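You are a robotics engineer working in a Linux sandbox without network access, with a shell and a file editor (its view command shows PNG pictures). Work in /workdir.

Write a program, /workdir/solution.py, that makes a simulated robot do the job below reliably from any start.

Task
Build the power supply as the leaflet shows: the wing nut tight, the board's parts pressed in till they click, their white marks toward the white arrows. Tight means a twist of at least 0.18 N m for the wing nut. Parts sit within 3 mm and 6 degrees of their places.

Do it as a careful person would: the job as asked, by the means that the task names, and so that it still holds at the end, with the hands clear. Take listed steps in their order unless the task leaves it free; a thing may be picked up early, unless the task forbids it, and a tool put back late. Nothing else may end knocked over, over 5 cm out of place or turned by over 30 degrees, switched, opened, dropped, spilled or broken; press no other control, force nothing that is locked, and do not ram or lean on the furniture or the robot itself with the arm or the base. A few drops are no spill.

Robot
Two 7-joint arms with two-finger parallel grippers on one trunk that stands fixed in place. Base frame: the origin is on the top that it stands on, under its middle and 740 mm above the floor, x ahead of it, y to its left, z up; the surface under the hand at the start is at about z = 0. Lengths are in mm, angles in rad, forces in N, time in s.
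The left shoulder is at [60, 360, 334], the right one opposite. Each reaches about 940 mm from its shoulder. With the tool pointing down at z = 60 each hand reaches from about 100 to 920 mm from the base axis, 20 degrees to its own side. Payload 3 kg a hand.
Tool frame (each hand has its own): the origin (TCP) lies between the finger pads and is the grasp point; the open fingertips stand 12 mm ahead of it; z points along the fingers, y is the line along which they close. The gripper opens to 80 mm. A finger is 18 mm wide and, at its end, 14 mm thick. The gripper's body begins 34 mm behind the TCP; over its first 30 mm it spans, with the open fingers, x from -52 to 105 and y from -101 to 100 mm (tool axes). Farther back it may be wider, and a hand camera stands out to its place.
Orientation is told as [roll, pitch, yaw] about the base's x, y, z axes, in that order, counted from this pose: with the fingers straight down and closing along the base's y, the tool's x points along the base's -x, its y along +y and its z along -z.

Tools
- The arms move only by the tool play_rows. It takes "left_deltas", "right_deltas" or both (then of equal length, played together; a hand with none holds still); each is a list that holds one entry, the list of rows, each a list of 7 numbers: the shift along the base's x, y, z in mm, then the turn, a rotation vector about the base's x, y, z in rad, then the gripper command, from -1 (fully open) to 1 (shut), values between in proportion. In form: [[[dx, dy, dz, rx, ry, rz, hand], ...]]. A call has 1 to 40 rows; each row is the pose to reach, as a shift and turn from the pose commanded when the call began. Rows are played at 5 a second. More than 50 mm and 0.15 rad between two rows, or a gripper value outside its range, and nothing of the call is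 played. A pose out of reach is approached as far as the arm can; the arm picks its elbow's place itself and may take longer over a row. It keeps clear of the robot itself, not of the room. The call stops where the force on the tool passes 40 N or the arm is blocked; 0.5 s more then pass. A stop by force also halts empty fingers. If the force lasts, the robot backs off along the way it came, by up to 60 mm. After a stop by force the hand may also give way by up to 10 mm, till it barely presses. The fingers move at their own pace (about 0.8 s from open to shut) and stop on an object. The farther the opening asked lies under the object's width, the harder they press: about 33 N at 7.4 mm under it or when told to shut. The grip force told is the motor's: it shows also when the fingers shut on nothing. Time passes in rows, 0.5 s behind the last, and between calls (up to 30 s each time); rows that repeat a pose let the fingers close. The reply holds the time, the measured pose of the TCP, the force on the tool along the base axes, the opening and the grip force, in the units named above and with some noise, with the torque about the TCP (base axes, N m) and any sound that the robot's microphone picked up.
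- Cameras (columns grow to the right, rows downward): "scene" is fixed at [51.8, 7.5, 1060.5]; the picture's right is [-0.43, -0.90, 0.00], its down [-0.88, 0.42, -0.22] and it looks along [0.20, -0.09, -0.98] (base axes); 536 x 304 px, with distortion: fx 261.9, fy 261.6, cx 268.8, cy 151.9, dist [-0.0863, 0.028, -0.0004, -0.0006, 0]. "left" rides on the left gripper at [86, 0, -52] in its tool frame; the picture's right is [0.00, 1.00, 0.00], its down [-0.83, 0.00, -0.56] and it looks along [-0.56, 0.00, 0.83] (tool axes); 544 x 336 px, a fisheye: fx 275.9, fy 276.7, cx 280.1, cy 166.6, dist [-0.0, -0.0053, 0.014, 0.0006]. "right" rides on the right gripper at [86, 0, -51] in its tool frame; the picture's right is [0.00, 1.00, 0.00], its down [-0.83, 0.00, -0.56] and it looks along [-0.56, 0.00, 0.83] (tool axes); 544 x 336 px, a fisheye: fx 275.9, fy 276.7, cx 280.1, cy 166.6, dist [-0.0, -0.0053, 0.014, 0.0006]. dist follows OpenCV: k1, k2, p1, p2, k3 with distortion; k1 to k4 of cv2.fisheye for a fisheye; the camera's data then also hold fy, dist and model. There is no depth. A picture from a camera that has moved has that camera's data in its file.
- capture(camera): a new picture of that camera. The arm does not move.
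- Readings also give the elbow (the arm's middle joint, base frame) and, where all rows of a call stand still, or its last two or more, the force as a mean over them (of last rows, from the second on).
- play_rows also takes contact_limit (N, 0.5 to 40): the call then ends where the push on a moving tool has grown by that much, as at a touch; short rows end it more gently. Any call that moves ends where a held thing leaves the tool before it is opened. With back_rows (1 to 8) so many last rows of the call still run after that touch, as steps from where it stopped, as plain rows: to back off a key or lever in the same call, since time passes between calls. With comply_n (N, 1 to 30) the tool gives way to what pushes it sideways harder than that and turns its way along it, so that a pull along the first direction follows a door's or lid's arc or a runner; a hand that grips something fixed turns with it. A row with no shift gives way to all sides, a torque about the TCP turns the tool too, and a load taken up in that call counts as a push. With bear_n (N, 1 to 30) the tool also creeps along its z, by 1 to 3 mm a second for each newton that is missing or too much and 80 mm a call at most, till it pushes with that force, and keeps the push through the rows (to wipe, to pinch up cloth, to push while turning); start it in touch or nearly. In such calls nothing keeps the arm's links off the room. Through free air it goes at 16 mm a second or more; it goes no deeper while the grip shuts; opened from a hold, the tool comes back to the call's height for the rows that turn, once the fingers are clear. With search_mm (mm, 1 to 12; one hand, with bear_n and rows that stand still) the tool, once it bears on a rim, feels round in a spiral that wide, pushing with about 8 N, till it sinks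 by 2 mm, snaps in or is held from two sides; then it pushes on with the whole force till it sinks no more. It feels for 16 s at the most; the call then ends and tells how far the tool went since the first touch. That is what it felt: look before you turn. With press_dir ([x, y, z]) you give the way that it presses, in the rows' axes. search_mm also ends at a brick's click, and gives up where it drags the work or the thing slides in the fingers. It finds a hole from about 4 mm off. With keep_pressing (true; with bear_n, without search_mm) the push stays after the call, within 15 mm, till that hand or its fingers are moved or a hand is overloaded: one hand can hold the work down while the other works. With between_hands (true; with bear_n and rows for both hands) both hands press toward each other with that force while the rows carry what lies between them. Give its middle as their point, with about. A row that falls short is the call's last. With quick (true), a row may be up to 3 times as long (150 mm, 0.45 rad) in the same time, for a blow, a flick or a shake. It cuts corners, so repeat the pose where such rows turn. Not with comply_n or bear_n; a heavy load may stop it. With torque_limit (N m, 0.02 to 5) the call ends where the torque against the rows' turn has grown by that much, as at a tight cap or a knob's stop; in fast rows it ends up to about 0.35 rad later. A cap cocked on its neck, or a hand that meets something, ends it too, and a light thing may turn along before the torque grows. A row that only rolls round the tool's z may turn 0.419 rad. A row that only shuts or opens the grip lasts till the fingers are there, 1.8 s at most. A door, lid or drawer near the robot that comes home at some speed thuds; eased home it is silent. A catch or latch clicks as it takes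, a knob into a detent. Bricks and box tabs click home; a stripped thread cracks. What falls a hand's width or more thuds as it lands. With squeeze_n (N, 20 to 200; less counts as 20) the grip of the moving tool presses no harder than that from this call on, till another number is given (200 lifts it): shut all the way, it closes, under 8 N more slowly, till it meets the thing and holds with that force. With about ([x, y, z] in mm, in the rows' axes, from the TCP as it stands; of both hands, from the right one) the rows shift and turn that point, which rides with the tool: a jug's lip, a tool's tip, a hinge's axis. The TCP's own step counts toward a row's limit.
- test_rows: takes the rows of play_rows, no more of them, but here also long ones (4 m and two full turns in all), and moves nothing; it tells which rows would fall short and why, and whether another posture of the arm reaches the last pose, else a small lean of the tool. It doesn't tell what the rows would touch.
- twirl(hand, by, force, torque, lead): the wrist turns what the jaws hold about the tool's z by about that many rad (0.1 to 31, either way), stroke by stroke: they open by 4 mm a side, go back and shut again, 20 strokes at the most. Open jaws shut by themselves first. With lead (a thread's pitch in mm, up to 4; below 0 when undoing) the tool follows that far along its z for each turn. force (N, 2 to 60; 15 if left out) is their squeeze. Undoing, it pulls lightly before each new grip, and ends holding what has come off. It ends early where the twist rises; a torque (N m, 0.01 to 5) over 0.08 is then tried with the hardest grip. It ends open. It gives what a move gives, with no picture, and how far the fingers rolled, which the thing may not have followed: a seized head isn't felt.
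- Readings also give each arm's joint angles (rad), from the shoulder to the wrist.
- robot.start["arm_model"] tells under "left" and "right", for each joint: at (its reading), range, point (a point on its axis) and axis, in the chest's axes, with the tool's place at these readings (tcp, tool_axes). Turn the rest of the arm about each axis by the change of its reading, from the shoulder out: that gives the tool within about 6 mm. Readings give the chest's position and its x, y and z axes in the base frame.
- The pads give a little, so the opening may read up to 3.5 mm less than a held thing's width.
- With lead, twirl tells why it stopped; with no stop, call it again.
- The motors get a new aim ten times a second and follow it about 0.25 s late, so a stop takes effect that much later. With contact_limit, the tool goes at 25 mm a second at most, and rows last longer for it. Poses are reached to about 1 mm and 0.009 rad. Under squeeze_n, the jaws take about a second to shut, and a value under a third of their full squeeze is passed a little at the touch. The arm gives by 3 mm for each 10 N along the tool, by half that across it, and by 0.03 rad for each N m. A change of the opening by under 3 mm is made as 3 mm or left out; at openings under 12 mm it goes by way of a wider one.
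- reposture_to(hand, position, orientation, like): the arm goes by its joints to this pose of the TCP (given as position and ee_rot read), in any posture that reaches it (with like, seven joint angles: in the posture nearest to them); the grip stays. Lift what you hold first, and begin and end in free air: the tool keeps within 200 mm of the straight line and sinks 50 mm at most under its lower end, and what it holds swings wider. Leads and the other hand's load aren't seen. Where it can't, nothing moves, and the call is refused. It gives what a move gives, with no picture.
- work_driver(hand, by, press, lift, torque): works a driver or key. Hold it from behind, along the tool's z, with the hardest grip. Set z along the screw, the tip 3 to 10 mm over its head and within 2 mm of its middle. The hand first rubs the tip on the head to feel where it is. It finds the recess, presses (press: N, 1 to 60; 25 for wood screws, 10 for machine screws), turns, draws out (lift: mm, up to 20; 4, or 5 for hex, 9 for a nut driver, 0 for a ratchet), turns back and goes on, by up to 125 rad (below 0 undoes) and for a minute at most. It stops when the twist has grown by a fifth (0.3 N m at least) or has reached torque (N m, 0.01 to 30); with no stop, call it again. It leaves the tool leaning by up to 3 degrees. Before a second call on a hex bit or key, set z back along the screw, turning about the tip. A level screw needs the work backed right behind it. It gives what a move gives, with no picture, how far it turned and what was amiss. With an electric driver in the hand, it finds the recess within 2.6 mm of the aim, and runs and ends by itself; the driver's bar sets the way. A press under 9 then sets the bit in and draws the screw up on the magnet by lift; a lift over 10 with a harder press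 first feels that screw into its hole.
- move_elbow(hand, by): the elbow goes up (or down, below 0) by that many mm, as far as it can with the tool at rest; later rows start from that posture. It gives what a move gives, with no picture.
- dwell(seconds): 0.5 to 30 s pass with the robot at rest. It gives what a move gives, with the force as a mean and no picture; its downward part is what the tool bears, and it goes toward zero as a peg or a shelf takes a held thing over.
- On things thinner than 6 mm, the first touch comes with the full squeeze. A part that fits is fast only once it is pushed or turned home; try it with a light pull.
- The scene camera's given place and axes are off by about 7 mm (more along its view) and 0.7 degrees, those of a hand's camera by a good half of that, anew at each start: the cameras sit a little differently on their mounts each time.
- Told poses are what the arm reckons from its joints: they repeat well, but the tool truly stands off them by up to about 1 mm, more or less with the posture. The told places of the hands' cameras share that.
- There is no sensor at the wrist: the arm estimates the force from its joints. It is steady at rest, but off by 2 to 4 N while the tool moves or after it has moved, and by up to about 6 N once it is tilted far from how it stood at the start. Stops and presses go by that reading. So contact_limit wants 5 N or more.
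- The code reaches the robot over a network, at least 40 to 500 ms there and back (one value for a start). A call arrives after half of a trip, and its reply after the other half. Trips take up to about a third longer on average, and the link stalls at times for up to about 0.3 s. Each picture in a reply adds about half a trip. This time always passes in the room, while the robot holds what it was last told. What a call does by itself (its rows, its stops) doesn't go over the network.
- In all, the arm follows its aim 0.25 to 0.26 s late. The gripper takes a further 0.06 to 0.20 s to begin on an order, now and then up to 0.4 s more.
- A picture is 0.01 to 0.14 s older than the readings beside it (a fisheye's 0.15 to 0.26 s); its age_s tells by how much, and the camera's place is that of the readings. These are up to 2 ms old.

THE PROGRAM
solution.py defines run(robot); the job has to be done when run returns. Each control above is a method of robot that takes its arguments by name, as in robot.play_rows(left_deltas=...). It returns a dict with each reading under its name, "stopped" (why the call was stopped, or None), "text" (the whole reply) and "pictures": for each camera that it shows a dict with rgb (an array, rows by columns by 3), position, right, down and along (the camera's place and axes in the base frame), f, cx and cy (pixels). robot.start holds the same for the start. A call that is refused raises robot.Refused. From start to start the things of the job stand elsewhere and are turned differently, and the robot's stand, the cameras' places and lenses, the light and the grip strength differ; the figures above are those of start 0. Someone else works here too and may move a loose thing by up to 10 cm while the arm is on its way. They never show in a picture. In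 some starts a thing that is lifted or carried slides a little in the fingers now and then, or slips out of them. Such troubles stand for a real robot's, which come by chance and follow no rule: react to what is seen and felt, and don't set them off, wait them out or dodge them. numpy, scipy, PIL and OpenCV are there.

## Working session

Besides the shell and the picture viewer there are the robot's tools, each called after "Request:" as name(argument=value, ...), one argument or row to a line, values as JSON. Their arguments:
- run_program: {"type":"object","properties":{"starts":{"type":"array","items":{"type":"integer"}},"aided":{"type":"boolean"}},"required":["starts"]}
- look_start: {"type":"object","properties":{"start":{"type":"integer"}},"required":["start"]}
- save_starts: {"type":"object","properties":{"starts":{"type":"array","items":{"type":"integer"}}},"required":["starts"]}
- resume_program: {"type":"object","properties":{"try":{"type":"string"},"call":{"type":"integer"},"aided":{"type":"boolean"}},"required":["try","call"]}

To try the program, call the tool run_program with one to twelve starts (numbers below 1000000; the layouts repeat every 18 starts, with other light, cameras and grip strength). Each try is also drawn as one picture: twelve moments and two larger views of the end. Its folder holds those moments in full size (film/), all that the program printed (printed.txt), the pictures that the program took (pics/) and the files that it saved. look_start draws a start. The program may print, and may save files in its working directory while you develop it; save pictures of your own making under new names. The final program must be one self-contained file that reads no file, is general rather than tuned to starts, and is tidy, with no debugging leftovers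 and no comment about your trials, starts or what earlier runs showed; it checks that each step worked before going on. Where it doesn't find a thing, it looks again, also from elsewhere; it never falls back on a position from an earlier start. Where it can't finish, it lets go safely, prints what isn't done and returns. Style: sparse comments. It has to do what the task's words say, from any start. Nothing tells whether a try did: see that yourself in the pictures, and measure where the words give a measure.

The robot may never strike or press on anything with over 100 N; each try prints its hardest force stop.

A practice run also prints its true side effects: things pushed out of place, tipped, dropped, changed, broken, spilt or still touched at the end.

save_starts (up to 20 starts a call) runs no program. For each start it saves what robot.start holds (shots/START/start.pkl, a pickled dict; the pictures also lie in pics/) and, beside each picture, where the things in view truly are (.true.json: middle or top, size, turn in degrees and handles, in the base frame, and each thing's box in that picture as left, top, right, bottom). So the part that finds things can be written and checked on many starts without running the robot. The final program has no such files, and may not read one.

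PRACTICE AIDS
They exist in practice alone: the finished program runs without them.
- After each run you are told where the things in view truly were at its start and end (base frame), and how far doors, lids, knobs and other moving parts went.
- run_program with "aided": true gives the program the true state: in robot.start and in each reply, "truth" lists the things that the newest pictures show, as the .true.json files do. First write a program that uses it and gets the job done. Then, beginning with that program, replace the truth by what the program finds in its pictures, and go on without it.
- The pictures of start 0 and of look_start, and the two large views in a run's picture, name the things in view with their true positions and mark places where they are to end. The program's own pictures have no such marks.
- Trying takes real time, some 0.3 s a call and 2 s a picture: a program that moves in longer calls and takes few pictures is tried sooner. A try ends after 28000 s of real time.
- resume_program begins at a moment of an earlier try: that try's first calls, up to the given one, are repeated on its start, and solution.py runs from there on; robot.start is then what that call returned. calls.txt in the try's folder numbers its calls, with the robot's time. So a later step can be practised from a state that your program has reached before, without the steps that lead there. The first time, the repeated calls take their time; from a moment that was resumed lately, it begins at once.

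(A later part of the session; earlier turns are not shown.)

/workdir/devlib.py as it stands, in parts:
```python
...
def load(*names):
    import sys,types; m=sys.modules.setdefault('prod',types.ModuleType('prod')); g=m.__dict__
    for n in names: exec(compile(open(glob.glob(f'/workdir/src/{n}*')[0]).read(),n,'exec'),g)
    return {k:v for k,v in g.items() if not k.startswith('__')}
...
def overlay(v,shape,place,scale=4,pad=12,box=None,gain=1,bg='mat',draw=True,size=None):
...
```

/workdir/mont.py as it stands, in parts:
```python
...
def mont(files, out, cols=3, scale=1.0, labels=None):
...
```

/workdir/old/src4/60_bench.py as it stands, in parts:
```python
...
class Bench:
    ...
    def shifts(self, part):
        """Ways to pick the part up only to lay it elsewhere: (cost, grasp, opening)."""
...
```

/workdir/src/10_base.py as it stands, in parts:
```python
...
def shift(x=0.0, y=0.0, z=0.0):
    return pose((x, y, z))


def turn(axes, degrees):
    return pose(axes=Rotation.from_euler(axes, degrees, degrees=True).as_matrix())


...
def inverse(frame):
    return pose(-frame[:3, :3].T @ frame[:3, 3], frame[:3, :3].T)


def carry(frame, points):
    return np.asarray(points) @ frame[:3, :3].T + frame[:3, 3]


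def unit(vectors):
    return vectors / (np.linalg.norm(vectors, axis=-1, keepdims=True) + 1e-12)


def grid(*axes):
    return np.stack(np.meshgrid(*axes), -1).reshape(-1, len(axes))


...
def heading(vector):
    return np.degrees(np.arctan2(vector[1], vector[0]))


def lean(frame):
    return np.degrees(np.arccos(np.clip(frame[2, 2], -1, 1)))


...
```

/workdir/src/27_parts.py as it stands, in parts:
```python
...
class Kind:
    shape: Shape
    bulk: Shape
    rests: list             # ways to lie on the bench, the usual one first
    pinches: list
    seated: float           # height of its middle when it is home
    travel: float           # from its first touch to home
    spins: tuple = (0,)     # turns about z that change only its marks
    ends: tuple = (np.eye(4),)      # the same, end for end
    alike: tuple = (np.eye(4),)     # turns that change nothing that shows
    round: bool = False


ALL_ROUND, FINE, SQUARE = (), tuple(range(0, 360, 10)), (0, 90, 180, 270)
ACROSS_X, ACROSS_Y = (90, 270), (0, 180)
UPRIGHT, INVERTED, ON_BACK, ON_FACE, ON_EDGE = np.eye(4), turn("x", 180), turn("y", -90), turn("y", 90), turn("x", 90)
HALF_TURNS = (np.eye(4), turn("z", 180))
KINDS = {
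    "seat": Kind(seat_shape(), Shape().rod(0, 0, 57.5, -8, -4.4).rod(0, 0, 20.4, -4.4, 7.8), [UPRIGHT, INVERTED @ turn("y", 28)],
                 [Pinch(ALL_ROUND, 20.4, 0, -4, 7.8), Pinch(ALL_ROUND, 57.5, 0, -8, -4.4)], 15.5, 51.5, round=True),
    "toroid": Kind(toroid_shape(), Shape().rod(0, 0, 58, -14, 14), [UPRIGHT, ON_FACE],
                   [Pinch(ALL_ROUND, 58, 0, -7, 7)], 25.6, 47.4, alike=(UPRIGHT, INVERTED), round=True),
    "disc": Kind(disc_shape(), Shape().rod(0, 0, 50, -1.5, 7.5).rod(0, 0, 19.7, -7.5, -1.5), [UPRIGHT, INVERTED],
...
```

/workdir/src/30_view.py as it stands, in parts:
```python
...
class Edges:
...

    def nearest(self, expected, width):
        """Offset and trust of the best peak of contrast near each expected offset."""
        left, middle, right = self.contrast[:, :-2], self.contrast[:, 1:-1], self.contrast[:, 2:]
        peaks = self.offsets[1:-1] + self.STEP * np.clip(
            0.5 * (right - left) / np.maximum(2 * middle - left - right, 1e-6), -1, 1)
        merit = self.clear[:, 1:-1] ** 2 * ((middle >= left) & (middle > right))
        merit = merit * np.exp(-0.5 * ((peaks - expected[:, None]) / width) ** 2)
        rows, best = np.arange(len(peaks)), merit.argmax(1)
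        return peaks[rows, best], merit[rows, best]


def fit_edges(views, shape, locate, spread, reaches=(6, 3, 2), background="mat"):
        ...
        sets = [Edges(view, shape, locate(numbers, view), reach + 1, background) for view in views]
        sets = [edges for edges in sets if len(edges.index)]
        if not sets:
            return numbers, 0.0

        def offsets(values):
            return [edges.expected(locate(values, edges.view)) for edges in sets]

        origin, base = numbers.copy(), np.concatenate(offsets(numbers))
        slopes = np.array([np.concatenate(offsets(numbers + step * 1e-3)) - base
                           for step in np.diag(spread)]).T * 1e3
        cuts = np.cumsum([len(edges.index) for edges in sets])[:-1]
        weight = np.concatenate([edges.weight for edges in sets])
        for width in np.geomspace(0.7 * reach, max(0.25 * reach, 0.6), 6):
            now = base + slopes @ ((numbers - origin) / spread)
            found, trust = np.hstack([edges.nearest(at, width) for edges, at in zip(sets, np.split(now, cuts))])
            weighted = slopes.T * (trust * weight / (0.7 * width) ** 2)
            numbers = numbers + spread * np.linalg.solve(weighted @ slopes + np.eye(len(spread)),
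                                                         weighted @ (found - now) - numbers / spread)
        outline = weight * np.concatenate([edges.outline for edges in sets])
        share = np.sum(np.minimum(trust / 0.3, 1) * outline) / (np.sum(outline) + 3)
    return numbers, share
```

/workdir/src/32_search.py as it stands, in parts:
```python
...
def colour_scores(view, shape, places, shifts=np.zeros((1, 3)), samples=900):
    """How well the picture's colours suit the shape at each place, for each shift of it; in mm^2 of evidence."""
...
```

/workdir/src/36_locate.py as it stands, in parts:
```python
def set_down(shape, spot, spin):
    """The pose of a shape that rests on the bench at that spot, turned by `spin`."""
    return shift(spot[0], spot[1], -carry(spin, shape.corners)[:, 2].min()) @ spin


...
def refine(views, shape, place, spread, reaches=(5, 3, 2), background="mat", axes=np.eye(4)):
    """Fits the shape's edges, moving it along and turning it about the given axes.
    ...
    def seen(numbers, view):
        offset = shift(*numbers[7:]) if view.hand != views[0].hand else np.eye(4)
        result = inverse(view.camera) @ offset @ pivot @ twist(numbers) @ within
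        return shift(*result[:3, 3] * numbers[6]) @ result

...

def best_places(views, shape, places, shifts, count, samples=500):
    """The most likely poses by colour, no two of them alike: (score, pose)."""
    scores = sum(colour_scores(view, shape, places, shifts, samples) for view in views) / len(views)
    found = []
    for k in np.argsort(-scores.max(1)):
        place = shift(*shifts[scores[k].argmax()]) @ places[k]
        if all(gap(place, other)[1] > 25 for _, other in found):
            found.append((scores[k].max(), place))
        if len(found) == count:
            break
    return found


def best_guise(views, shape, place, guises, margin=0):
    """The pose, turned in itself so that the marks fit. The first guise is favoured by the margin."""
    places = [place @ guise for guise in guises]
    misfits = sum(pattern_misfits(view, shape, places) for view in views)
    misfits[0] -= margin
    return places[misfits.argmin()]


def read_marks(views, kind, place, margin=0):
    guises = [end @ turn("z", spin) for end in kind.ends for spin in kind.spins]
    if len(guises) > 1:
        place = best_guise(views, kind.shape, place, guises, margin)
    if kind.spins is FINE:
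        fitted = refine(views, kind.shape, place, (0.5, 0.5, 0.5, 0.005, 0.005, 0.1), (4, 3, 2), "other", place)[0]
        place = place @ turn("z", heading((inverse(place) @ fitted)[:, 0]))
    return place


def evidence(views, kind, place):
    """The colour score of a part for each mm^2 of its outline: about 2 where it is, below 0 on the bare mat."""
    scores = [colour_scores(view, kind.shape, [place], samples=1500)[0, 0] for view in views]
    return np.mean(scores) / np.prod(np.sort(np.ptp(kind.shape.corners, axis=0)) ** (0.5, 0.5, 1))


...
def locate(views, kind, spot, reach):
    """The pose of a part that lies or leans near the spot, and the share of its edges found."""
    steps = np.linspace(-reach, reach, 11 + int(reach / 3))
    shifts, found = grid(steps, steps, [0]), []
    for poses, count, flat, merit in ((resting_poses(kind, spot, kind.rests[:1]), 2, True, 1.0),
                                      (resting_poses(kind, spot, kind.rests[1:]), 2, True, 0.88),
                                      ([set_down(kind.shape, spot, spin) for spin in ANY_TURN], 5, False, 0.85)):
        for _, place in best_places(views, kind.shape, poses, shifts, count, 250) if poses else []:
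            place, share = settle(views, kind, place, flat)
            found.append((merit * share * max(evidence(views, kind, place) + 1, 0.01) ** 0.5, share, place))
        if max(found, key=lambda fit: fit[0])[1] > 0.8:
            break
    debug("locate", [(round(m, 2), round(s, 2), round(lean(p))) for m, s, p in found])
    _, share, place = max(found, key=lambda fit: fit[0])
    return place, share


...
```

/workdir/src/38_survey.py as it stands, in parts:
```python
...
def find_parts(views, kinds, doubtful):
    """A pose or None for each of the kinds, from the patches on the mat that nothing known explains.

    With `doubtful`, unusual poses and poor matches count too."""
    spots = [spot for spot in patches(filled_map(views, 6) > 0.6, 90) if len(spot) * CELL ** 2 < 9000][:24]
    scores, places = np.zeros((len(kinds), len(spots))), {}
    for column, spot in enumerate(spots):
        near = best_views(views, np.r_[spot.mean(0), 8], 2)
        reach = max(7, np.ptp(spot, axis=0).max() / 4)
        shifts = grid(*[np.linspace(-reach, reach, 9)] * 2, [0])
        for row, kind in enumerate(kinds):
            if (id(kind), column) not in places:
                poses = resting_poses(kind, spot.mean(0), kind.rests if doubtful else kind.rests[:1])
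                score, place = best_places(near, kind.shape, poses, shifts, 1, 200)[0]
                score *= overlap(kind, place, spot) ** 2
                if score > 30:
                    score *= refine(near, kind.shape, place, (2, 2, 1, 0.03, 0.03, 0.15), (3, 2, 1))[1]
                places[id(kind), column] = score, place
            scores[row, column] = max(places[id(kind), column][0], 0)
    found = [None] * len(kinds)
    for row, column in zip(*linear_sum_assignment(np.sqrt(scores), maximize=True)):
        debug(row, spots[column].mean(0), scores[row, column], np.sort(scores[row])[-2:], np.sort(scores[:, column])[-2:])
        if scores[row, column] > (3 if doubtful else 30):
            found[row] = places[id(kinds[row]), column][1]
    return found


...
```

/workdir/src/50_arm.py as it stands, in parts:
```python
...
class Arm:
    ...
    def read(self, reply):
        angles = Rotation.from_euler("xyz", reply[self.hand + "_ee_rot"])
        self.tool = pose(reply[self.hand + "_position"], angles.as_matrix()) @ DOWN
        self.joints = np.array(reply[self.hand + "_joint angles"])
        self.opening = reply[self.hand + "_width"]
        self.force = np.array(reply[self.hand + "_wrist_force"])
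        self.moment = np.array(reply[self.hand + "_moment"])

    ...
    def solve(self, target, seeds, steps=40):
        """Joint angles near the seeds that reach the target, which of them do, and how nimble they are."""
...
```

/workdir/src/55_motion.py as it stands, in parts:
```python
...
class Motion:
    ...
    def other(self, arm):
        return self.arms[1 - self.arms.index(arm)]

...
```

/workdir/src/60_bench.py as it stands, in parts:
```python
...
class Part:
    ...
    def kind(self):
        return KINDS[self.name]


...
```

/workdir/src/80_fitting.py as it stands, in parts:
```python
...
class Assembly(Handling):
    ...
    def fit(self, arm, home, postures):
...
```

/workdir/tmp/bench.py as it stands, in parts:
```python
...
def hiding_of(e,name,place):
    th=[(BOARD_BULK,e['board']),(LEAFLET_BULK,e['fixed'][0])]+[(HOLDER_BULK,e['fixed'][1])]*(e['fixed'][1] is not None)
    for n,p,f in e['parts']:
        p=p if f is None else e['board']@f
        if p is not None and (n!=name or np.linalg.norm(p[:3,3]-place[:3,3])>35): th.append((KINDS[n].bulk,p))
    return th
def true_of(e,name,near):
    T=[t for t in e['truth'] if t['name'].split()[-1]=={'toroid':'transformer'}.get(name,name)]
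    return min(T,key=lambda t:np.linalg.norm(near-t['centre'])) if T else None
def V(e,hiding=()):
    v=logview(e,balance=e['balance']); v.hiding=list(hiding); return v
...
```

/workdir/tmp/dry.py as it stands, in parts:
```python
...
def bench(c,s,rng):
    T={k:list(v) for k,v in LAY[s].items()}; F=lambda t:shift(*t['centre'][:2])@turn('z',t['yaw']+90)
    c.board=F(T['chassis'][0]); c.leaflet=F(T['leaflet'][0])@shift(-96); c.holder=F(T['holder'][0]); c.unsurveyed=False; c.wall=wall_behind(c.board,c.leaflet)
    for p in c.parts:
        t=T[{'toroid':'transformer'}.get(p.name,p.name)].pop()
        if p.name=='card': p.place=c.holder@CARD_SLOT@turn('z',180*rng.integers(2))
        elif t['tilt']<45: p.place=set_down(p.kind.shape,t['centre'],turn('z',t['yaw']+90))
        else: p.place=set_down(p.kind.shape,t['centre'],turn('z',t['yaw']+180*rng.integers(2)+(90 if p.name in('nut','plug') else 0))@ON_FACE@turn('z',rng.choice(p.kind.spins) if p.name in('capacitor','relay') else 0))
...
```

```bash
cd /workdir && cat tmp/bench.py tmp/fs.py devlib.py show.py tmp/idx.py; cat tmp/f2.py | head -60; ls runs | tr '\n' ' '; nproc
```

```text
import sys; sys.path.insert(0,'/workdir')
from devlib import *
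import prod; prod.debug=lambda *a:None
def hiding_of(e,name,place):
    th=[(BOARD_BULK,e['board']),(LEAFLET_BULK,e['fixed'][0])]+[(HOLDER_BULK,e['fixed'][1])]*(e['fixed'][1] is not None)
    for n,p,f in e['parts']:
        p=p if f is None else e['board']@f
        if p is not None and (n!=name or np.linalg.norm(p[:3,3]-place[:3,3])>35): th.append((KINDS[n].bulk,p))
    return th
def true_of(e,name,near):
    T=[t for t in e['truth'] if t['name'].split()[-1]=={'toroid':'transformer'}.get(name,name)]
    return min(T,key=lambda t:np.linalg.norm(near-t['centre'])) if T else None
def V(e,hiding=()):
    v=logview(e,balance=e['balance']); v.hiding=list(hiding); return v
def picks(pat):
    for d in sorted(glob.glob(f'runs/{pat}*')):
        L=pickle.load(open(d+'/log.pkl','rb'))
        for i,e in enumerate(L[:-3]):
            if e['tag'].startswith('pick') and L[i-1]['tag'].startswith('inspect'):
                name=e['tag'].split()[1]; seq=[x for x in L[i:i+3] if x['tag']==e['tag'] and not any(x['load'])]
                place=min([p for n,p,f in e['parts'] if n==name and p is not None],key=lambda p:np.linalg.norm(p[:3,3]-e['tool'][:3,3]))
                t=true_of(e,name,place[:3,3])
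                if t is None or np.linalg.norm(place[:3,3]-t['centre'])>5: continue
                yield d.split('start')[1],i,name,place,t,seq,[x for x in L[i-2:i] if x['tag'].startswith('inspect')]
def upright_held(pats=('027','018')):
    for d in sum([sorted(glob.glob(f'runs/{p}*')) for p in pats],[]):
        L=pickle.load(open(d+'/log.pkl','rb'))
        for i,e in enumerate(L):
            l=e['load'][HANDS.index(e['hand'])]
            if l and l[0] in('knob','capacitor') and e['tag'][0] in 'fp' and L[i-1]['tag'][:3]!='fit':
                P=e['tool']@l[1]; t=true_of(e,l[0],P[:3,3])
                if t and t['tilt']<8 and lean(P)<10:
                    yield d[-9:].replace('_start','/'),i,e,l[0],P@turn('z',t['yaw']+90-heading(P[:,0])),t
exec(open('tmp/bench.py').read())
S=pickle.load(open('tmp/picks.pkl','rb'))
def fit_shape(name,build,dims,free,most=12,show=None,cond=lambda p,t:True,rounds=(4,3,2,2,1.5)):
    seqs=[x for x in S if x[2]==name and len(x[5])==3 and cond(x[3],x[4])]; by={}
    for x in seqs: by.setdefault(x[0],[]).append(x)
    seqs=[x for k in range(9) for v in by.values() for x in v[k:k+1]][:most]; items=[]
    for k,(s,i,n,p,t,seq,ins) in enumerate(seqs):
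        Vs=[V(e,hiding_of(e,n,p)) for e in ins+seq if e['hand']==seq[0]['hand']]
        p=refine(Vs,build(**dims),p,(2,2,1,.05,.05,.1),(6,4,2))[0]
        items+=[(v,lambda x,v=v,p=p,k=k:inverse(v.camera)@p@twist(x[6*k:6*k+6])) for v in Vs]
    dims,x=fitdims(items,build,dims,free,6*len(seqs),[1,1,1,.05,.05,.05]*len(seqs),rounds,verbose=True,sd=1)
    print('z',np.round([underside(build(**dims),items[j][0].camera@items[j][1](x)) for j in range(0,len(items),5)],1))
    if show:
        sh=build(**dims); I=items[:show] if isinstance(show,int) else [items[j] for j in show]
        mont([overlay(v,sh,l(x),pad=5,size=270,gain=1.6) for v,l in I],'tmp/a.png',5)
    return dims
import pickle, glob, os
from mont import mont
def load(*names):
    import sys,types; m=sys.modules.setdefault('prod',types.ModuleType('prod')); g=m.__dict__
    for n in names: exec(compile(open(glob.glob(f'/workdir/src/{n}*')[0]).read(),n,'exec'),g)
    return {k:v for k,v in g.items() if not k.startswith('__')}
globals().update(load('10','15','20','25','27','30','32','34','36','38','45','50','55','60'))
NOM=np.array([[0,-.8271,-.5622],[1,0,0],[0,-.5622,.8271]])
def campose(p): return pose(p['position'],Rotation.from_matrix(np.c_[p['right'],p['down'],p['along']]).as_matrix())
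def nominal(h): return pose([86,0,-52 if h=='left' else -51],Rotation.from_matrix(NOM).as_matrix())
def mkview(e,corr=np.zeros(6)):
    h=e['hand']; N=nominal(h)
    return View(e['pic'],h,campose(e['pic'])@inverse(N),N@twist(corr),e['last'][h+'_width'])
def overlay(v,shape,place,scale=4,pad=12,box=None,gain=1,bg='mat',draw=True,size=None):
    E=Edges(v,shape,place,1,bg); uv=v.project(carry(place,shape.ends[E.index]))
    allp=v.project(carry(place,shape.corners if box is None else box)).reshape(-1,2)
    x0,y0=np.clip(allp.min(0)-pad,0,[540,330]).astype(int); x1,y1=np.clip(allp.max(0)+pad,[x0+3,y0+3],[544,336]).astype(int)
    if size: scale=size/max(x1-x0,y1-y0)
    im=np.clip(255*(v.rgb[y0:y1,x0:x1,::-1]/255)**(1/gain),0,255).astype(np.uint8)
    im=cv2.resize(im,None,fx=scale,fy=scale,interpolation=cv2.INTER_CUBIC)
    if draw:
        for a,b in ((uv-[x0,y0]+.5)*scale-.5):
            a,b=a+(b-a)*.25,a+(b-a)*.75
            cv2.line(im,tuple((a*16).astype(int).tolist()),tuple((b*16).astype(int).tolist()),(255,0,255),1,cv2.LINE_AA,4)
    return cv2.rotate(im,cv2.ROTATE_180)
def fitdims(items,build,dims,free,nx,sx,rounds=(5,3,2,2,2),bg='mat',verbose=True,x=None,sd=1.5):
    """items: list of (view, locate(x)); joint fit of dims and x"""
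    dims=dict(dims); x=np.zeros(nx) if x is None else x.copy(); d0=np.array([dims[k] for k in free]); sx=np.array(sx,float)
    for reach in rounds:
        sh=build(**dims); mids=sh.ends.mean(1); dm=[]
        for k in free:
            s2=build(**{**dims,k:dims[k]+1e-4}); dm.append((s2.ends.mean(1)-mids)*1e4 if len(s2.ends)==len(mids) else 0*mids)
        S=[];J=[]
        for v,loc in items:
            T=loc(x); E=Edges(v,sh,T,reach+1,bg)
            if not len(E.index): continue
            f=lambda T,P:np.sum((v.project(carry(T,P))-E.spot)*E.across,1)
            J.append(np.array([f(loc(x+np.eye(nx)[i]*sx[i]*1e-3),E.points)*1e3 for i in range(nx)]+[f(T,E.points+m[E.index]*sd*1e-3)*1e3 for m in dm]).T); S.append(E)
        cuts=np.cumsum([len(e.index) for e in S])[:-1]; J=np.vstack(J); w=np.concatenate([e.weight for e in S]); z=np.zeros(J.shape[1])
        z0=np.r_[x/sx,(np.array([dims[k] for k in free])-d0)/sd]
        for width in np.geomspace(.7*reach,max(.25*reach,.6),8):
            now=J@z; found,trust=np.hstack([e.nearest(a,width) for e,a in zip(S,np.split(now,cuts))])
            W=J.T*(trust*w/(.7*width)**2); H=W@J+np.eye(len(z)); z+=np.linalg.solve(H,W@(found-now)-(z+z0))
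        x=x+z[:nx]*sx
        for k,dz in zip(free,z[nx:]): dims[k]+=dz*sd
        if verbose: print('rms',np.sqrt(np.sum(trust*(found-now)**2)/trust.sum()).round(3),'share',np.mean(np.minimum(trust/.3,1)).round(2),len(w))
    sig=np.sqrt(np.diag(np.linalg.inv(H)))[nx:]*sd
    if verbose: print(', '.join(f'{k}={dims[k]:.2f}'+(f'(±{s:.1f})' if s>.15 else '') for k,s in zip(free,sig)))
    return dims,x

def logview(e,mount=None,balance=1.0):
    return View(e['pic'],e['hand'],e['tool'],e['mount'] if mount is None else mount,e['opening'],balance)
def truth_of(L):
    T={}
    for e in L:
        t={}
        for x in e['truth'] or []: t.setdefault(x['name'].split()[-1],[]).append(x)
        for n,x in t.items():
            if len(x)>len(T.get(n,[])): T[n]=x
    return T
np.set_printoptions(precision=2,suppress=True,linewidth=170)
def calibrate(L,tag='calib'):
    T=truth_of(L); B=shift(*T['chassis'][0]['centre'][:2]); M={}; W={}
    for h in HANDS:
        Vs=[logview(e,TOLD_MOUNT) for e in L if e['hand']==h and e['tag']==tag]
        if not Vs: continue
        M[h],P=solve_mount([(v.tool,sight_board(v,B)[0]) for v in Vs],B)
        x=untwist(inverse(TOLD_MOUNT)@M[h]); y=untwist(inverse(B)@P); print(h,x[:3],np.degrees(x[3:]),y[:3],np.degrees(y[5]).round(2))
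        W[h]=white_balance([logview(e) for e in L if e['hand']==h and e['tag']=='survey'])
    return M,W
import json
def bench_from_truth(s,rng=np.random.default_rng(0)):
    T={}
    for f in glob.glob(f'/workdir/shots/{s}/pics/*.true.json'):
        t={}
        for x in json.load(open(f))['things']: t.setdefault(x['name'].split()[-1],[]).append(x)
        for n,x in t.items():
            if len(x)>len(T.get(n,[])): T[n]=x
    b=Bench(); F=lambda t:shift(*t['centre'][:2])@turn('z',t['yaw']+90)
    b.board=F(T['chassis'][0]); b.leaflet=F(T['leaflet'][0])@shift(-96); b.holder=F(T['holder'][0]) if 'holder' in T else None
    for p in b.parts:
        ts=T.get({'toroid':'transformer'}.get(p.name,p.name))
        if not ts: continue
        t=ts.pop()
        if p.name=='card': p.place=None if b.holder is None else b.holder@CARD_SLOT
        elif t['tilt']<45: p.place=set_down(p.kind.shape,t['centre'],turn('z',t['yaw']+90))
        else: p.place=set_down(p.kind.shape,t['centre'],turn('z',t['yaw']+180*rng.integers(2)+(90 if p.name in('nut','plug') else 0))@ON_FACE@turn('z',rng.choice(p.kind.spins) if p.name in('capacitor','relay') else 0))
    return b
def gdesc(g):
    return 'None' if g is None else f'w{g.width} yaw{g.way[1]} tilt{g.way[2]} tcp{g.tool[:3,3].round(1)} c{g.cost:.2f}'
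import sys; sys.path.insert(0,'/workdir')
from devlib import *
def crop(e,size=300,span=75,draw=True):
    v=logview(e,balance=e['balance']); hi=HANDS.index(e['hand']); name=e['tag'].split()[-1]; P=None
    for k in (hi,1-hi):
        if P is None and e['load'][k]: name=e['load'][k][0]; P=(v.tool if k==hi else e['tools'][k][0])@e['load'][k][1]
    if P is None:
        C=[p if p is not None else e['board']@f for n,p,f in e['parts'] if n==name and (p is not None or f is not None)]
        axis=lambda P:-unit(carry(inverse(v.camera),P[:3,3]))[2]
        P=min(C,key=axis) if C else v.tool
    S=inverse(v.camera)@P
    box=grid(*[[-span/2,span/2]]*2,[0])@S[:3,:3]
    return overlay(v,KINDS[name].shape,S,pad=0,box=box,size=size,draw=draw,gain=1.2)
if __name__=='__main__':
    L=pickle.load(open(f'runs/{sys.argv[1]}/log.pkl','rb')); pat=sys.argv[2].split(',')
    span=float(sys.argv[3]) if len(sys.argv)>3 else 75
    I=[i for i,e in enumerate(L) if any(p in e['tag'] or p==str(i) for p in pat)]
    if span==0: mont([cv2.rotate(L[i]['pic']['rgb'][...,::-1],cv2.ROTATE_180) for i in I],'tmp/a.png',2 if len(I)<9 else 3,1 if len(I)<9 else .75,labels=[f"{i} {L[i]['tag']}" for i in I])
    else: mont([crop(L[i],280,span) for i in I],'tmp/a.png',4,labels=[f"{i} {L[i]['tag']} {L[i]['hand'][0]}" for i in I])
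import pickle,sys
L=pickle.load(open(f'runs/{sys.argv[1]}/log.pkl','rb'))
I=[str(i) for i,e in enumerate(L) if sys.argv[2] in e['tag']]
print(','.join(eval('I['+sys.argv[3]+']')))
exec(open('tmp/fs.py').read())
def run(name,f,fixed,**k):
    D=dict(zip(f.__code__.co_varnames,f.__defaults__)); import io,contextlib; b=io.StringIO()
    with contextlib.redirect_stdout(b): fit_shape(name,f,D,[x for x in D if x not in fixed],**k)
    print(name,*b.getvalue().splitlines()[-3:],sep='\n')
def nut(d=13.6,lo=-8.4,hi=.56,b=6.7,t=1.47,y0=5.8,z0=-8.1,y1=11.2,z1=-6.1,y2=16.9,z2=.6,y3=16.9,z3=6.5,y6=14,z6=8.5,y4=11,z4=7.5,y5=5.8,z5=.8):
    s=with_bore(Shape(3).rod(0,0,d,lo,hi,'brass'),b,lo,hi,'other'); w=np.array([(y0,z0),(y1,z1),(y2,z2),(y3,z3),(y6,z6),(y4,z4),(y5,z5)])
    return s.prism(w,-t,t,'brass',SIDE).prism(w*(-1,1),-t,t,'brass',SIDE)
def cap(d=24.4,lo=-23.2,hi=18.4,w=10,sl=-22.2,sh=17,r=10.4,px=-9.2,pdx=4.9,pdy=8.6,pz=18.7,ly=5,ldx=4,ldy=.6,lz=23.4):
    s=Shape().rod(0,0,d,lo,hi,'blue'); a=np.arcsin(w/24.2)*np.linspace(-1,1,3)
    s.prism(np.c_[-np.cos(a),np.sin(a)]*(d/2+.25),sl,sh,'white')
    s.mark(circle(0,0,r),hi,'black').box(px,0,pdx,pdy,hi,pz+.3,'white')
    return s.box(0,ly,ldx,ldy,hi,lz,'steel').box(0,-ly,ldx,ldy,hi,lz,'steel')
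def knob(d=23.5,lo=-9.6,hi=9.3,tp=1.,x0=-1.,x1=-12.2,w=3.1,mz=9.9,sx=-12.4,sl=-8.5,mid=8.,tp2=.95):
    s=Shape().rod(0,0,d,lo,mid,'black',taper=tp).rod(0,0,d*tp,mid,hi,'black',taper=tp2).mark(circle(0,0,3.4,12),lo,'hole')
    return s.box((x0+x1)/2,0,x0-x1,w,hi,mz,'white').box(sx+.6,0,1.2,w,sl,hi,'white')
def knob(d=23.7,lo=-9.6,hi=9.4,mid=8.2,tp=.9,x0=-1.,x1=-12.3,w=3.,mz=9.9,sx=-12.4,sl=-8.):
    s=Shape().rod(0,0,d,lo,mid,'black').rod(0,0,d,mid,hi,'black',taper=tp).mark(circle(0,0,3.4,12),lo,'hole')
    return s.box((x0+x1)/2,0,x0-x1,w,hi-.3,mz,'white').box(sx+.6,0,1.2,w,sl,hi,'white')
def disc(d=50.1,a=-1.5,hi=7.5,d2=19.7,lo=-7.5,b=6.4):
    return with_bore(Shape().rod(0,0,d,a,hi,'grey').rod(0,0,d2,lo,a,'grey'),b,lo,hi)
for n in sys.argv[1:]:
    if n=='nut': run('nut',nut,('lo','y0','y5'),most=14)
    if n=='cap': run('capacitor',cap,('lo',),most=16,show=15)
    if n=='knob': run('knob',knob,('lo','tp'),most=12,show=15)
    if n=='disc': run('disc',disc,('lo',),most=9,show=5)
002_start1 003_start0 004_start0 005_start0 006_start0 007_start3 008_start8 009_start1 009_start4 010_start1 011_start11 011_start15 011_start16 011_start2 011_start7 011_start9 012_start6 012_start8 013_start6 014_start12 014_start13 014_start5 015_start0 016_start0 017_start0 018_start1 018_start14 018_start2 018_start3 018_start5 018_start8 019_start1 020_start1 021_start1 022_start1 023_start1 024_start1 025_start1 026_start11 027_start0 027_start11 027_start2 027_start3 027_start5 027_start8 2
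```

```bash
cd /workdir && cat > tmp/insp.py <<'E'
exec(open('tmp/bench.py').read())
def inspections(pats=('018','027')):
    for d in sum([sorted(glob.glob(f'runs/{p}*')) for p in pats],[]):
        L=pickle.load(open(d+'/log.pkl','rb')); i=0
        while i<len(L):
            e=L[i]
            if e['tag'].startswith('inspect'):
                es=[e]+[x for x in L[i+1:i+2] if x['tag']==e['tag']]; name=e['tag'].split()[1]
                v=V(e); C=[p for n,p,f in e['parts'] if n==name and p is not None]
                p=min(C,key=lambda P:-unit(carry(inverse(v.camera),P[:3,3]))[2])
                t=true_of(es[0],name,p[:3,3]) or true_of(es[-1],name,p[:3,3])
                yield d[-9:].replace('_start','/').strip('/'),i,name,p,t,es
                i+=len(es)
            else: i+=1
if __name__=='__main__':
    I=list(inspections()); pickle.dump(I,open('tmp/insp.pkl','wb'))
    import collections; print(collections.Counter(x[2] for x in I))
    ims=[];labs=[];seen={}
    for s,i,n,p,t,es in I:
        if n=='sink' and seen.setdefault(s,0)<1:
            seen[s]+=1
            print(s,i,p[:3,3],t['centre'],t['yaw'],t['tilt'],t['size'])
            for e in es:
                v=V(e); P=shift(*t['centre']); S=inverse(v.camera)@P
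                ims.append(overlay(v,KINDS[n].shape,S,pad=0,box=grid(*[[-30,30]]*2,[0])@S[:3,:3],size=280,draw=False,gain=1.8)); labs.append(s)
    mont(ims,'tmp/a.png',5,labels=labs)
E
python tmp/insp.py
```

```text
Counter({'sink': 68, 'nut': 66, 'capacitor': 54, 'seat': 26, 'disc': 26, 'fuse': 16, 'knob': 16, 'toroid': 13, 'card': 11, 'relay': 10, 'plug': 10})
18/3 142 [448.1  -44.73  10.4 ] [447.0, -44.0, 11.0] 81.0 90 [30.0, 21.0, 30.0]
18/5 187 [ 467.3  -226.82   10.4 ] [467.0, -228.0, 11.0] 105.0 90 [30.0, 21.0, 30.0]
27/0 405 [ 318.95 -551.77   10.4 ] [320.0, -553.0, 11.0] -148.0 90 [30.0, 21.0, 30.0]
7/11 145 [ 411.08 -206.27   10.4 ] [411.0, -207.0, 11.0] -119.0 90 [30.0, 21.0, 30.0]
27/2 154 [ 129.37 -151.72   10.4 ] [132.0, -149.0, 11.0] 92.0 90 [30.0, 21.0, 30.0]
27/3 126 [447.19 -42.6   10.4 ] [447.0, -44.0, 11.0] 81.0 90 [30.0, 21.0, 30.0]
27/5 145 [ 465.   -229.27   10.4 ] [467.0, -228.0, 11.0] 105.0 90 [30.0, 21.0, 30.0]
27/8 717 [ 367.59 -267.11   10.4 ] [367.0, -266.0, 11.0] -99.0 90 [30.0, 21.0, 30.0]
```

View /workdir/tmp/a.png

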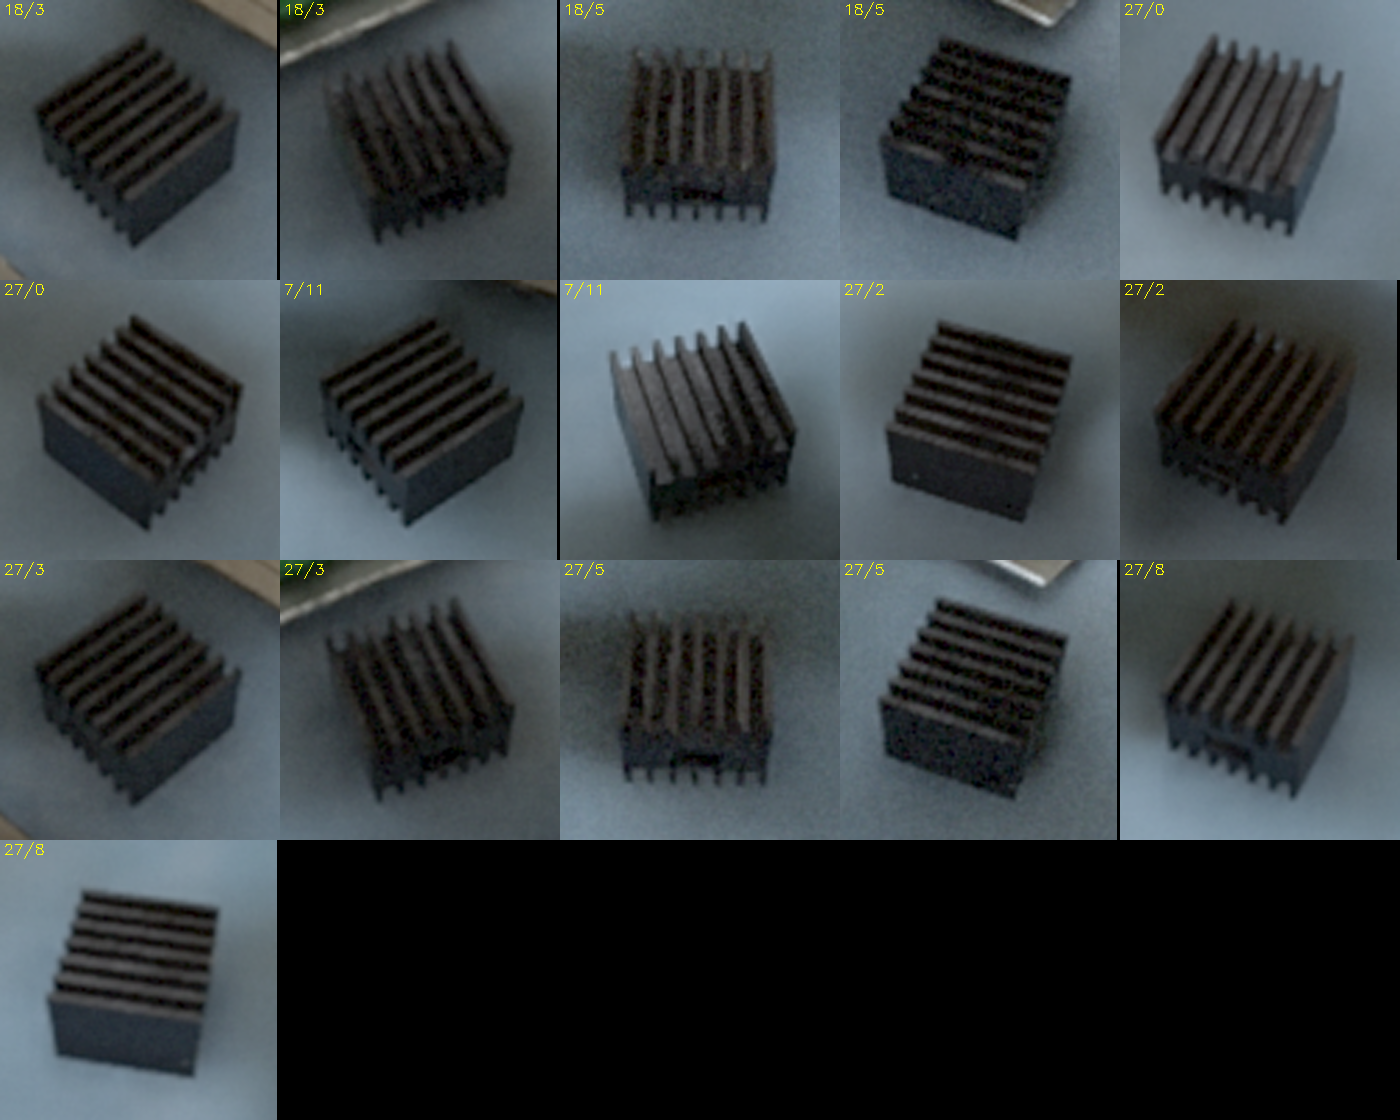

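```bash
cd /workdir && cat > tmp/i2.py <<'E'
exec(open('tmp/bench.py').read())
import time, multiprocessing as mp
I=pickle.load(open('tmp/insp.pkl','rb')); cnt={}; J=[]
for x in I:
    s,i,n,p,t,es=x
    if t is None or np.linalg.norm(p[:3,3]-t['centre'])>30 or n=='card': continue
    key=(s,n,tuple(np.round(t['centre'],-1)),t['tilt']//20); cnt[key]=cnt.get(key,0)+1
    if cnt[key]<=(2 if n=='sink' else 1): J.append(x)
def err(n,P,t):
    d=np.linalg.norm(P[:3,3]-t['centre']); tl=lean(P)
    dt=abs(tl-t['tilt']) if n not in('sink','toroid') else min(abs(tl-t['tilt']),abs(180-tl-t['tilt']))
    if n=='fuse': dt=0
    if t['tilt']>60 and t['tilt']<120: dy=(heading(P[:,2])-t['yaw']-(90 if n in('nut','plug') else 0)+90)%180-90
    elif n in('seat','toroid','disc'): dy=0
    else: per=360 if n=='knob' else 180; dy=(heading(P[:,0])-t['yaw']-90+per/2)%per-per/2
    return d,dt,dy
def one(x):
    s,i,n,p,t,es=x; Vs=[V(e,hiding_of(e,n,p)) for e in es]; t0=time.process_time(); k=KINDS[n]
    P,sh=locate(Vs,k,p[:3,3],9)
    if sh<.6: P,sh=max((P,sh),locate(Vs,k,p[:3,3],27),key=lambda f:f[1])
    return s,i,n,sh,evidence(Vs,k,P),err(n,P,t),time.process_time()-t0,t['tilt'],P
if __name__=='__main__':
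    names=sys.argv[1].split(',') if len(sys.argv)>1 and sys.argv[1]!='all' else KINDS
    with mp.Pool(2) as pool: R=pool.map(one,[x for x in J if x[2] in names],1)
    pickle.dump(R,open('tmp/i2.pkl','wb'))
    for n in names:
        r=[x for x in R if x[2]==n]
        if not r: continue
        bad=[x for x in r if x[5][0]>3 or x[5][1]>8 or abs(x[5][2])>6]
        print(n,len(r),'share',np.percentile([x[3] for x in r],[0,25,50]),'ev',np.percentile([x[4] for x in r],[0,50]),'t',np.mean([x[6] for x in r]).round(1),'bad',len(bad))
        for x in bad: print('    ',x[0],x[1],round(x[3],2),np.round(x[5],1),x[7])
E
export OMP_NUM_THREADS=1; time python tmp/i2.py
```

```text
seat 12 share [0.74 0.88 0.92] ev [2.   3.03] t 0.7 bad 1
     27/8 46 0.76 [ 12.6 179.9   0. ] 180
toroid 12 share [0.66 0.79 0.81] ev [2.08 2.32] t 1.9 bad 2
     18/8 18 0.66 [5.2 0.9 0. ] 0
     27/8 111 0.77 [3.9 1.2 0. ] 0
disc 16 share [0.61 0.82 0.85] ev [2.   3.32] t 0.8 bad 1
     18/8 27 0.61 [3.3 0.3 0. ] 0
nut 44 share [0.68 0.78 0.81] ev [0.71 1.42] t 3.1 bad 1
     27/2 99 0.74 [ 2.   0.1 -6.5] 90
capacitor 23 share [0.56 0.69 0.75] ev [0.45 1.4 ] t 5.4 bad 10
     18/5 160 0.8 [  0.8   0.3 -89.9] 90
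     27/0 338 0.84 [ 1.3  0.1 89.5] 90
     27/0 358 0.88 [ 1.5  0.7 89.6] 90
     27/0 379 0.64 [ 2.   0.6 89.6] 90
     27/3 103 0.67 [ 0.9  1.3 88.7] 90
     27/5 116 0.77 [  1.5   0.5 -90. ] 90
     27/5 122 0.74 [  0.5   0.4 -89.1] 90
     27/8 647 0.69 [ 5.5  0.  -0.1] 90
     27/8 689 0.79 [ 4.9  0.1 -0.2] 90
     27/8 694 0.73 [ 1.3  0.6 89.8] 90
sink 20 share [0.26 0.42 0.49] ev [1.62 2.12] t 7.4 bad 16
     18/3 142 0.34 [ 8.   5.7 88.9] 90
     18/3 152 0.5 [14.1 35.4  0.9] 90
     18/5 187 0.4 [  4.6   0.  -50.7] 90
     18/5 209 0.42 [ 5.2  0.1 -1.5] 90
     18/5 219 0.47 [10.2  3.7 88.3] 90
     27/0 405 0.69 [  1.3   0.  -89.6] 90
     7/11 145 0.53 [ 5.5  0.8 -1.2] 90
     7/11 148 0.31 [ 16.3   5.1 -77.4] 90
     27/2 154 0.26 [11.9  0.1 52.1] 90
     27/2 191 0.81 [ 0.4 90.  -0.4] 180
     27/3 126 0.32 [ 32.9   6.  -83.7] 90
     27/3 136 0.51 [ 31.4  15.6 -83.4] 90
     27/5 145 0.45 [ 8.1 10.7 75.9] 90
     27/5 151 0.46 [  4.8   2.  -77.8] 90
     27/5 161 0.42 [  6.5   0.  -71.3] 90
     27/8 717 0.87 [  1.    0.5 -89.5] 90
fuse 13 share [0.73 0.77 0.81] ev [0.8 1.7] t 1.6 bad 0
relay 8 share [0.4  0.81 0.82] ev [0.51 1.29] t 2.0 bad 1
     27/8 751 0.4 [  3.6   0.4 -18.7] 108
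knob 14 share [0.78 0.91 0.93] ev [1.96 2.3 ] t 1.0 bad 0
plug 8 share [0.69 0.79 0.83] ev [2.6  3.08] t 2.0 bad 0
real	4m33.588s
user	8m39.470s
sys	0m1.965s
```

```bash
cd /workdir && sed -i "s/dy=(heading(P\[:,2\])-t\['yaw'\]-(90 if n in('nut','plug') else 0)+90)%180-90/dy=(heading(P[:,2])-t['yaw']+45)%90-45/" tmp/i2.py && cat > tmp/i3.py <<'E'
exec(open('tmp/i2.py').read().split("def one")[0])
k=KINDS['sink']; ims=[]; seen=set()
for s,i,n,p,t,es in J:
    if n!='sink' or s in seen: continue
    seen.add(s); Vs=[V(e,hiding_of(e,n,p)) for e in es]; out=[]
    for a in (0,90):
        P=set_down(k.shape,t['centre'],turn('z',t['yaw']+a)@ON_FACE)
        Q,sh=refine(Vs,k.shape,P,(1,1,.5,.005,.005,.03),(3,2,2))
        out.append((round(sh,2),round(evidence(Vs,k,Q),2),(Q-P)[:3,3].round(1),Q))
    print(s,t['yaw'],[o[:3] for o in out])
    Q=max(out,key=lambda o:o[0])[3]
    ims+=[overlay(v,k.shape,inverse(v.camera)@Q,pad=6,size=330,gain=1.8) for v in Vs]
mont(ims[4:12],'tmp/a.png',4)
E
OMP_NUM_THREADS=1 python tmp/i3.py
```

```text
18/3 81.0 [(0.59, 1.79, array([ 0.5, -0.5,  0. ])), (0.74, 1.73, array([ 0.4, -0.4,  0.3]))]
18/5 105.0 [(0.63, 1.84, array([ 0.5, -0.1,  0.6])), (0.83, 1.79, array([ 0.5, -0.1,  0.9]))]
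27/0 -148.0 [(0.59, 2.38, array([1. , 0.5, 0.3])), (0.6, 2.29, array([ 0.6,  0.7, -1.7]))]
7/11 -119.0 [(0.64, 1.65, array([ 0.5, -0.6,  0.3])), (0.72, 1.83, array([ 0.6, -0.3,  0.2]))]
27/2 92.0 [(0.52, 1.25, array([ 0.7,  0.1, -0.2])), (0.77, 1.2, array([ 0.5,  0.3, -0.2]))]
27/3 81.0 [(0.57, 1.59, array([ 0.5, -0.1,  0.6])), (0.79, 1.52, array([ 0.5, -0. ,  0.6]))]
27/5 105.0 [(0.64, 1.94, array([ 0. , -0.1,  0.2])), (0.78, 1.84, array([-0.1, -0. ,  0.2]))]
27/8 -99.0 [(0.57, 2.16, array([ 0.5, -1.1,  0.1])), (0.87, 2.26, array([ 0.5, -0.7,  0.1]))]
```

View /workdir/tmp/a.png

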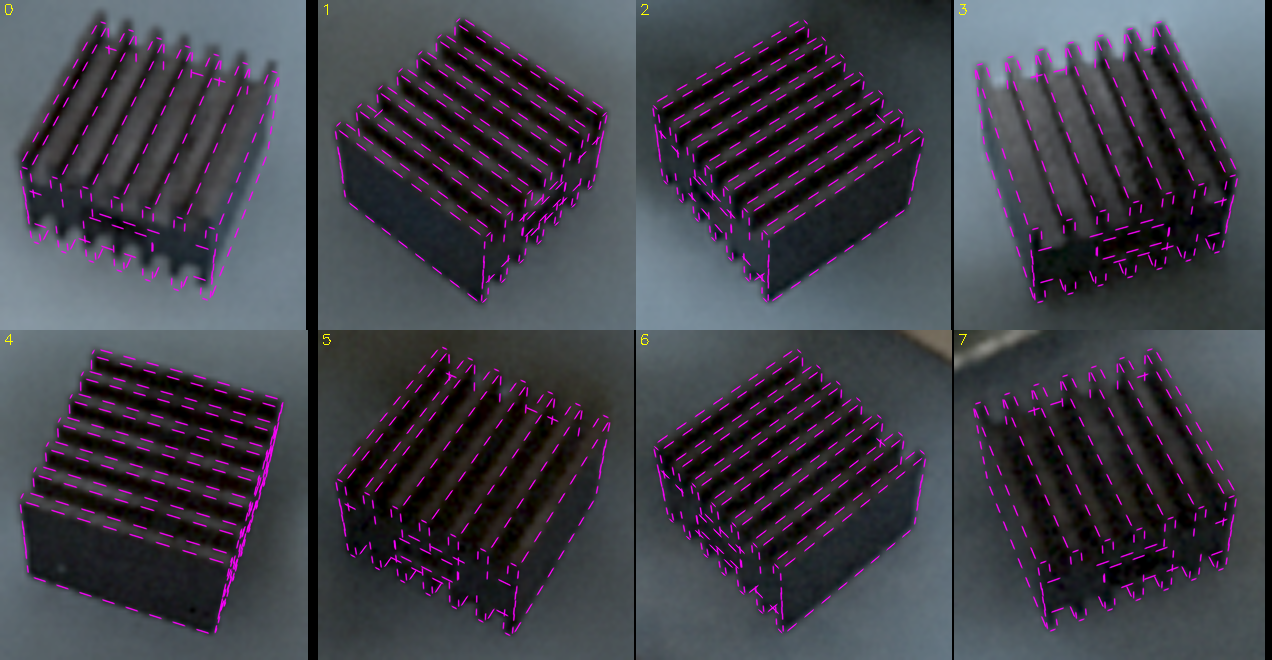

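```bash
cd /workdir && cp -r src old/src7 && python - <<'E'
import re
p='src/30_view.py'; s=open(p).read()
s=s.replace('''    def nearest(self, expected, width):''','''    def strength(self, offsets):
        """How clearly the edges show, for rows of offsets."""
        cells = np.clip((offsets - self.offsets[0]) / self.STEP + 0.5, 0, len(self.offsets) - 1).astype(int)
        return self.clear[np.arange(len(self.index)), cells] ** 2 @ self.weight

    def nearest(self, expected, width):''')
old=s[s.index("        origin, base = numbers.copy()"):s.index("        outline = weight *")]
new='''        origin, base = numbers / spread, np.concatenate(offsets(numbers))
        slopes = np.array([np.concatenate(offsets(numbers + step * 1e-3)) - base
                           for step in np.diag(spread)]).T * 1e3
        cuts = np.cumsum([len(edges.index) for edges in sets])[:-1]
        weight = np.concatenate([edges.weight for edges in sets])

        def merits(trials):
            moved = np.split(base + (trials - origin) @ slopes.T, cuts, 1)
            return sum(edges.strength(at) for edges, at in zip(sets, moved)) - PRIOR * np.sum(trials ** 2, 1)

        def converge(scaled, first_width):
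            for width in np.geomspace(first_width, max(0.25 * reach, 0.6), 6):
                now = base + slopes @ (scaled - origin)
                found, trust = np.hstack([edges.nearest(at, width) for edges, at in zip(sets, np.split(now, cuts))])
                weighted = slopes.T * (trust * weight / (0.7 * width) ** 2)
                scaled = scaled + np.linalg.solve(weighted @ slopes + np.eye(len(spread)), weighted @ (found - now) - scaled)
            return scaled, trust

        fits = [converge(origin, 0.7 * reach)]
        if reach == reaches[0]:
            trials = origin + SCATTER[:, :len(spread)]
            for scale in (0.5, 0.25):
                trials = np.resize(trials[np.argsort(-merits(trials))[:12]], trials.shape) + scale * SCATTER[:, :len(spread)]
            fits.append(converge(trials[merits(trials).argmax()], 1.2))
        scaled, trust = max(fits, key=lambda fit: merits(fit[0][None]))
        numbers = scaled * spread
'''
s=s.replace(old,new)
s=s.rstrip()+'''


PRIOR, SCATTER = 0.4, np.random.default_rng(0).normal(size=(500, 10))
'''
open(p,'w').write(s)
p='src/36_locate.py'; s=open(p).read()
old=s[s.index("def best_places"):s.index("def best_guise")]
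new='''def best_places(views, kind, places, shifts, count, samples):
    """The most likely poses by colour, no two of them with the same outline: (score, pose)."""
    scores = sum(colour_scores(view, kind.shape, places, shifts, samples) for view in views) / len(views)
    found, same = [], np.array([*kind.alike, *kind.guises])[:, :3, :3]
    for k in np.argsort(-scores.max(1)):
        place = shift(*shifts[scores[k].argmax()]) @ places[k]
        if all(np.sum(place[:3, :3] @ same * other[:3, :3], (1, 2)).max() < 2.8 for _, other in found):
            found.append((scores[k].max(), place))
        if len(found) == count:
            break
    return found


'''
s=s.replace(old,new).replace('''    guises = [end @ turn("z", spin) for end in kind.ends for spin in kind.spins]
    if len(guises) > 1:
        place = best_guise(views, kind.shape, place, guises, margin)''','''    if len(kind.guises) > 1:
        place = best_guise(views, kind.shape, place, kind.guises, margin)''').replace("best_places(views, kind.shape,","best_places(views, kind,")
open(p,'w').write(s)
p='src/38_survey.py'; s=open(p).read(); s=s.replace("best_places(near, kind.shape,","best_places(near, kind,"); open(p,'w').write(s)
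p='src/27_parts.py'; s=open(p).read(); s=s.replace('''    round: bool = False
''','''    round: bool = False

    @cached_property
    def guises(self):
        return [end @ turn("z", spin) for end in self.ends for spin in self.spins]
'''); open(p,'w').write(s)
E
export OMP_NUM_THREADS=1; time python tmp/i2.py sink
```

```text
sink 20 share [0.35 0.5  0.7 ] ev [1.64 1.89] t 5.7 bad 9
     18/3 142 0.45 [ 6.1 16.5 -6. ] 90
     18/3 152 0.46 [16.5 35.3  0.5] 90
     18/5 187 0.67 [ 9.3  3.  -1.3] 90
     18/5 209 0.53 [ 3.7  0.2 -0.2] 90
     18/5 219 0.49 [ 4.   0.1 -0.4] 90
     7/11 148 0.57 [14.2  7.2 -0.8] 90
     27/2 154 0.43 [12.  26.7 -0.9] 90
     27/3 126 0.5 [ 7.8  0.4 -7.1] 90
     27/3 136 0.35 [12.3  0.   3.7] 90
real	1m1.341s
user	1m56.104s
sys	0m0.554s
```

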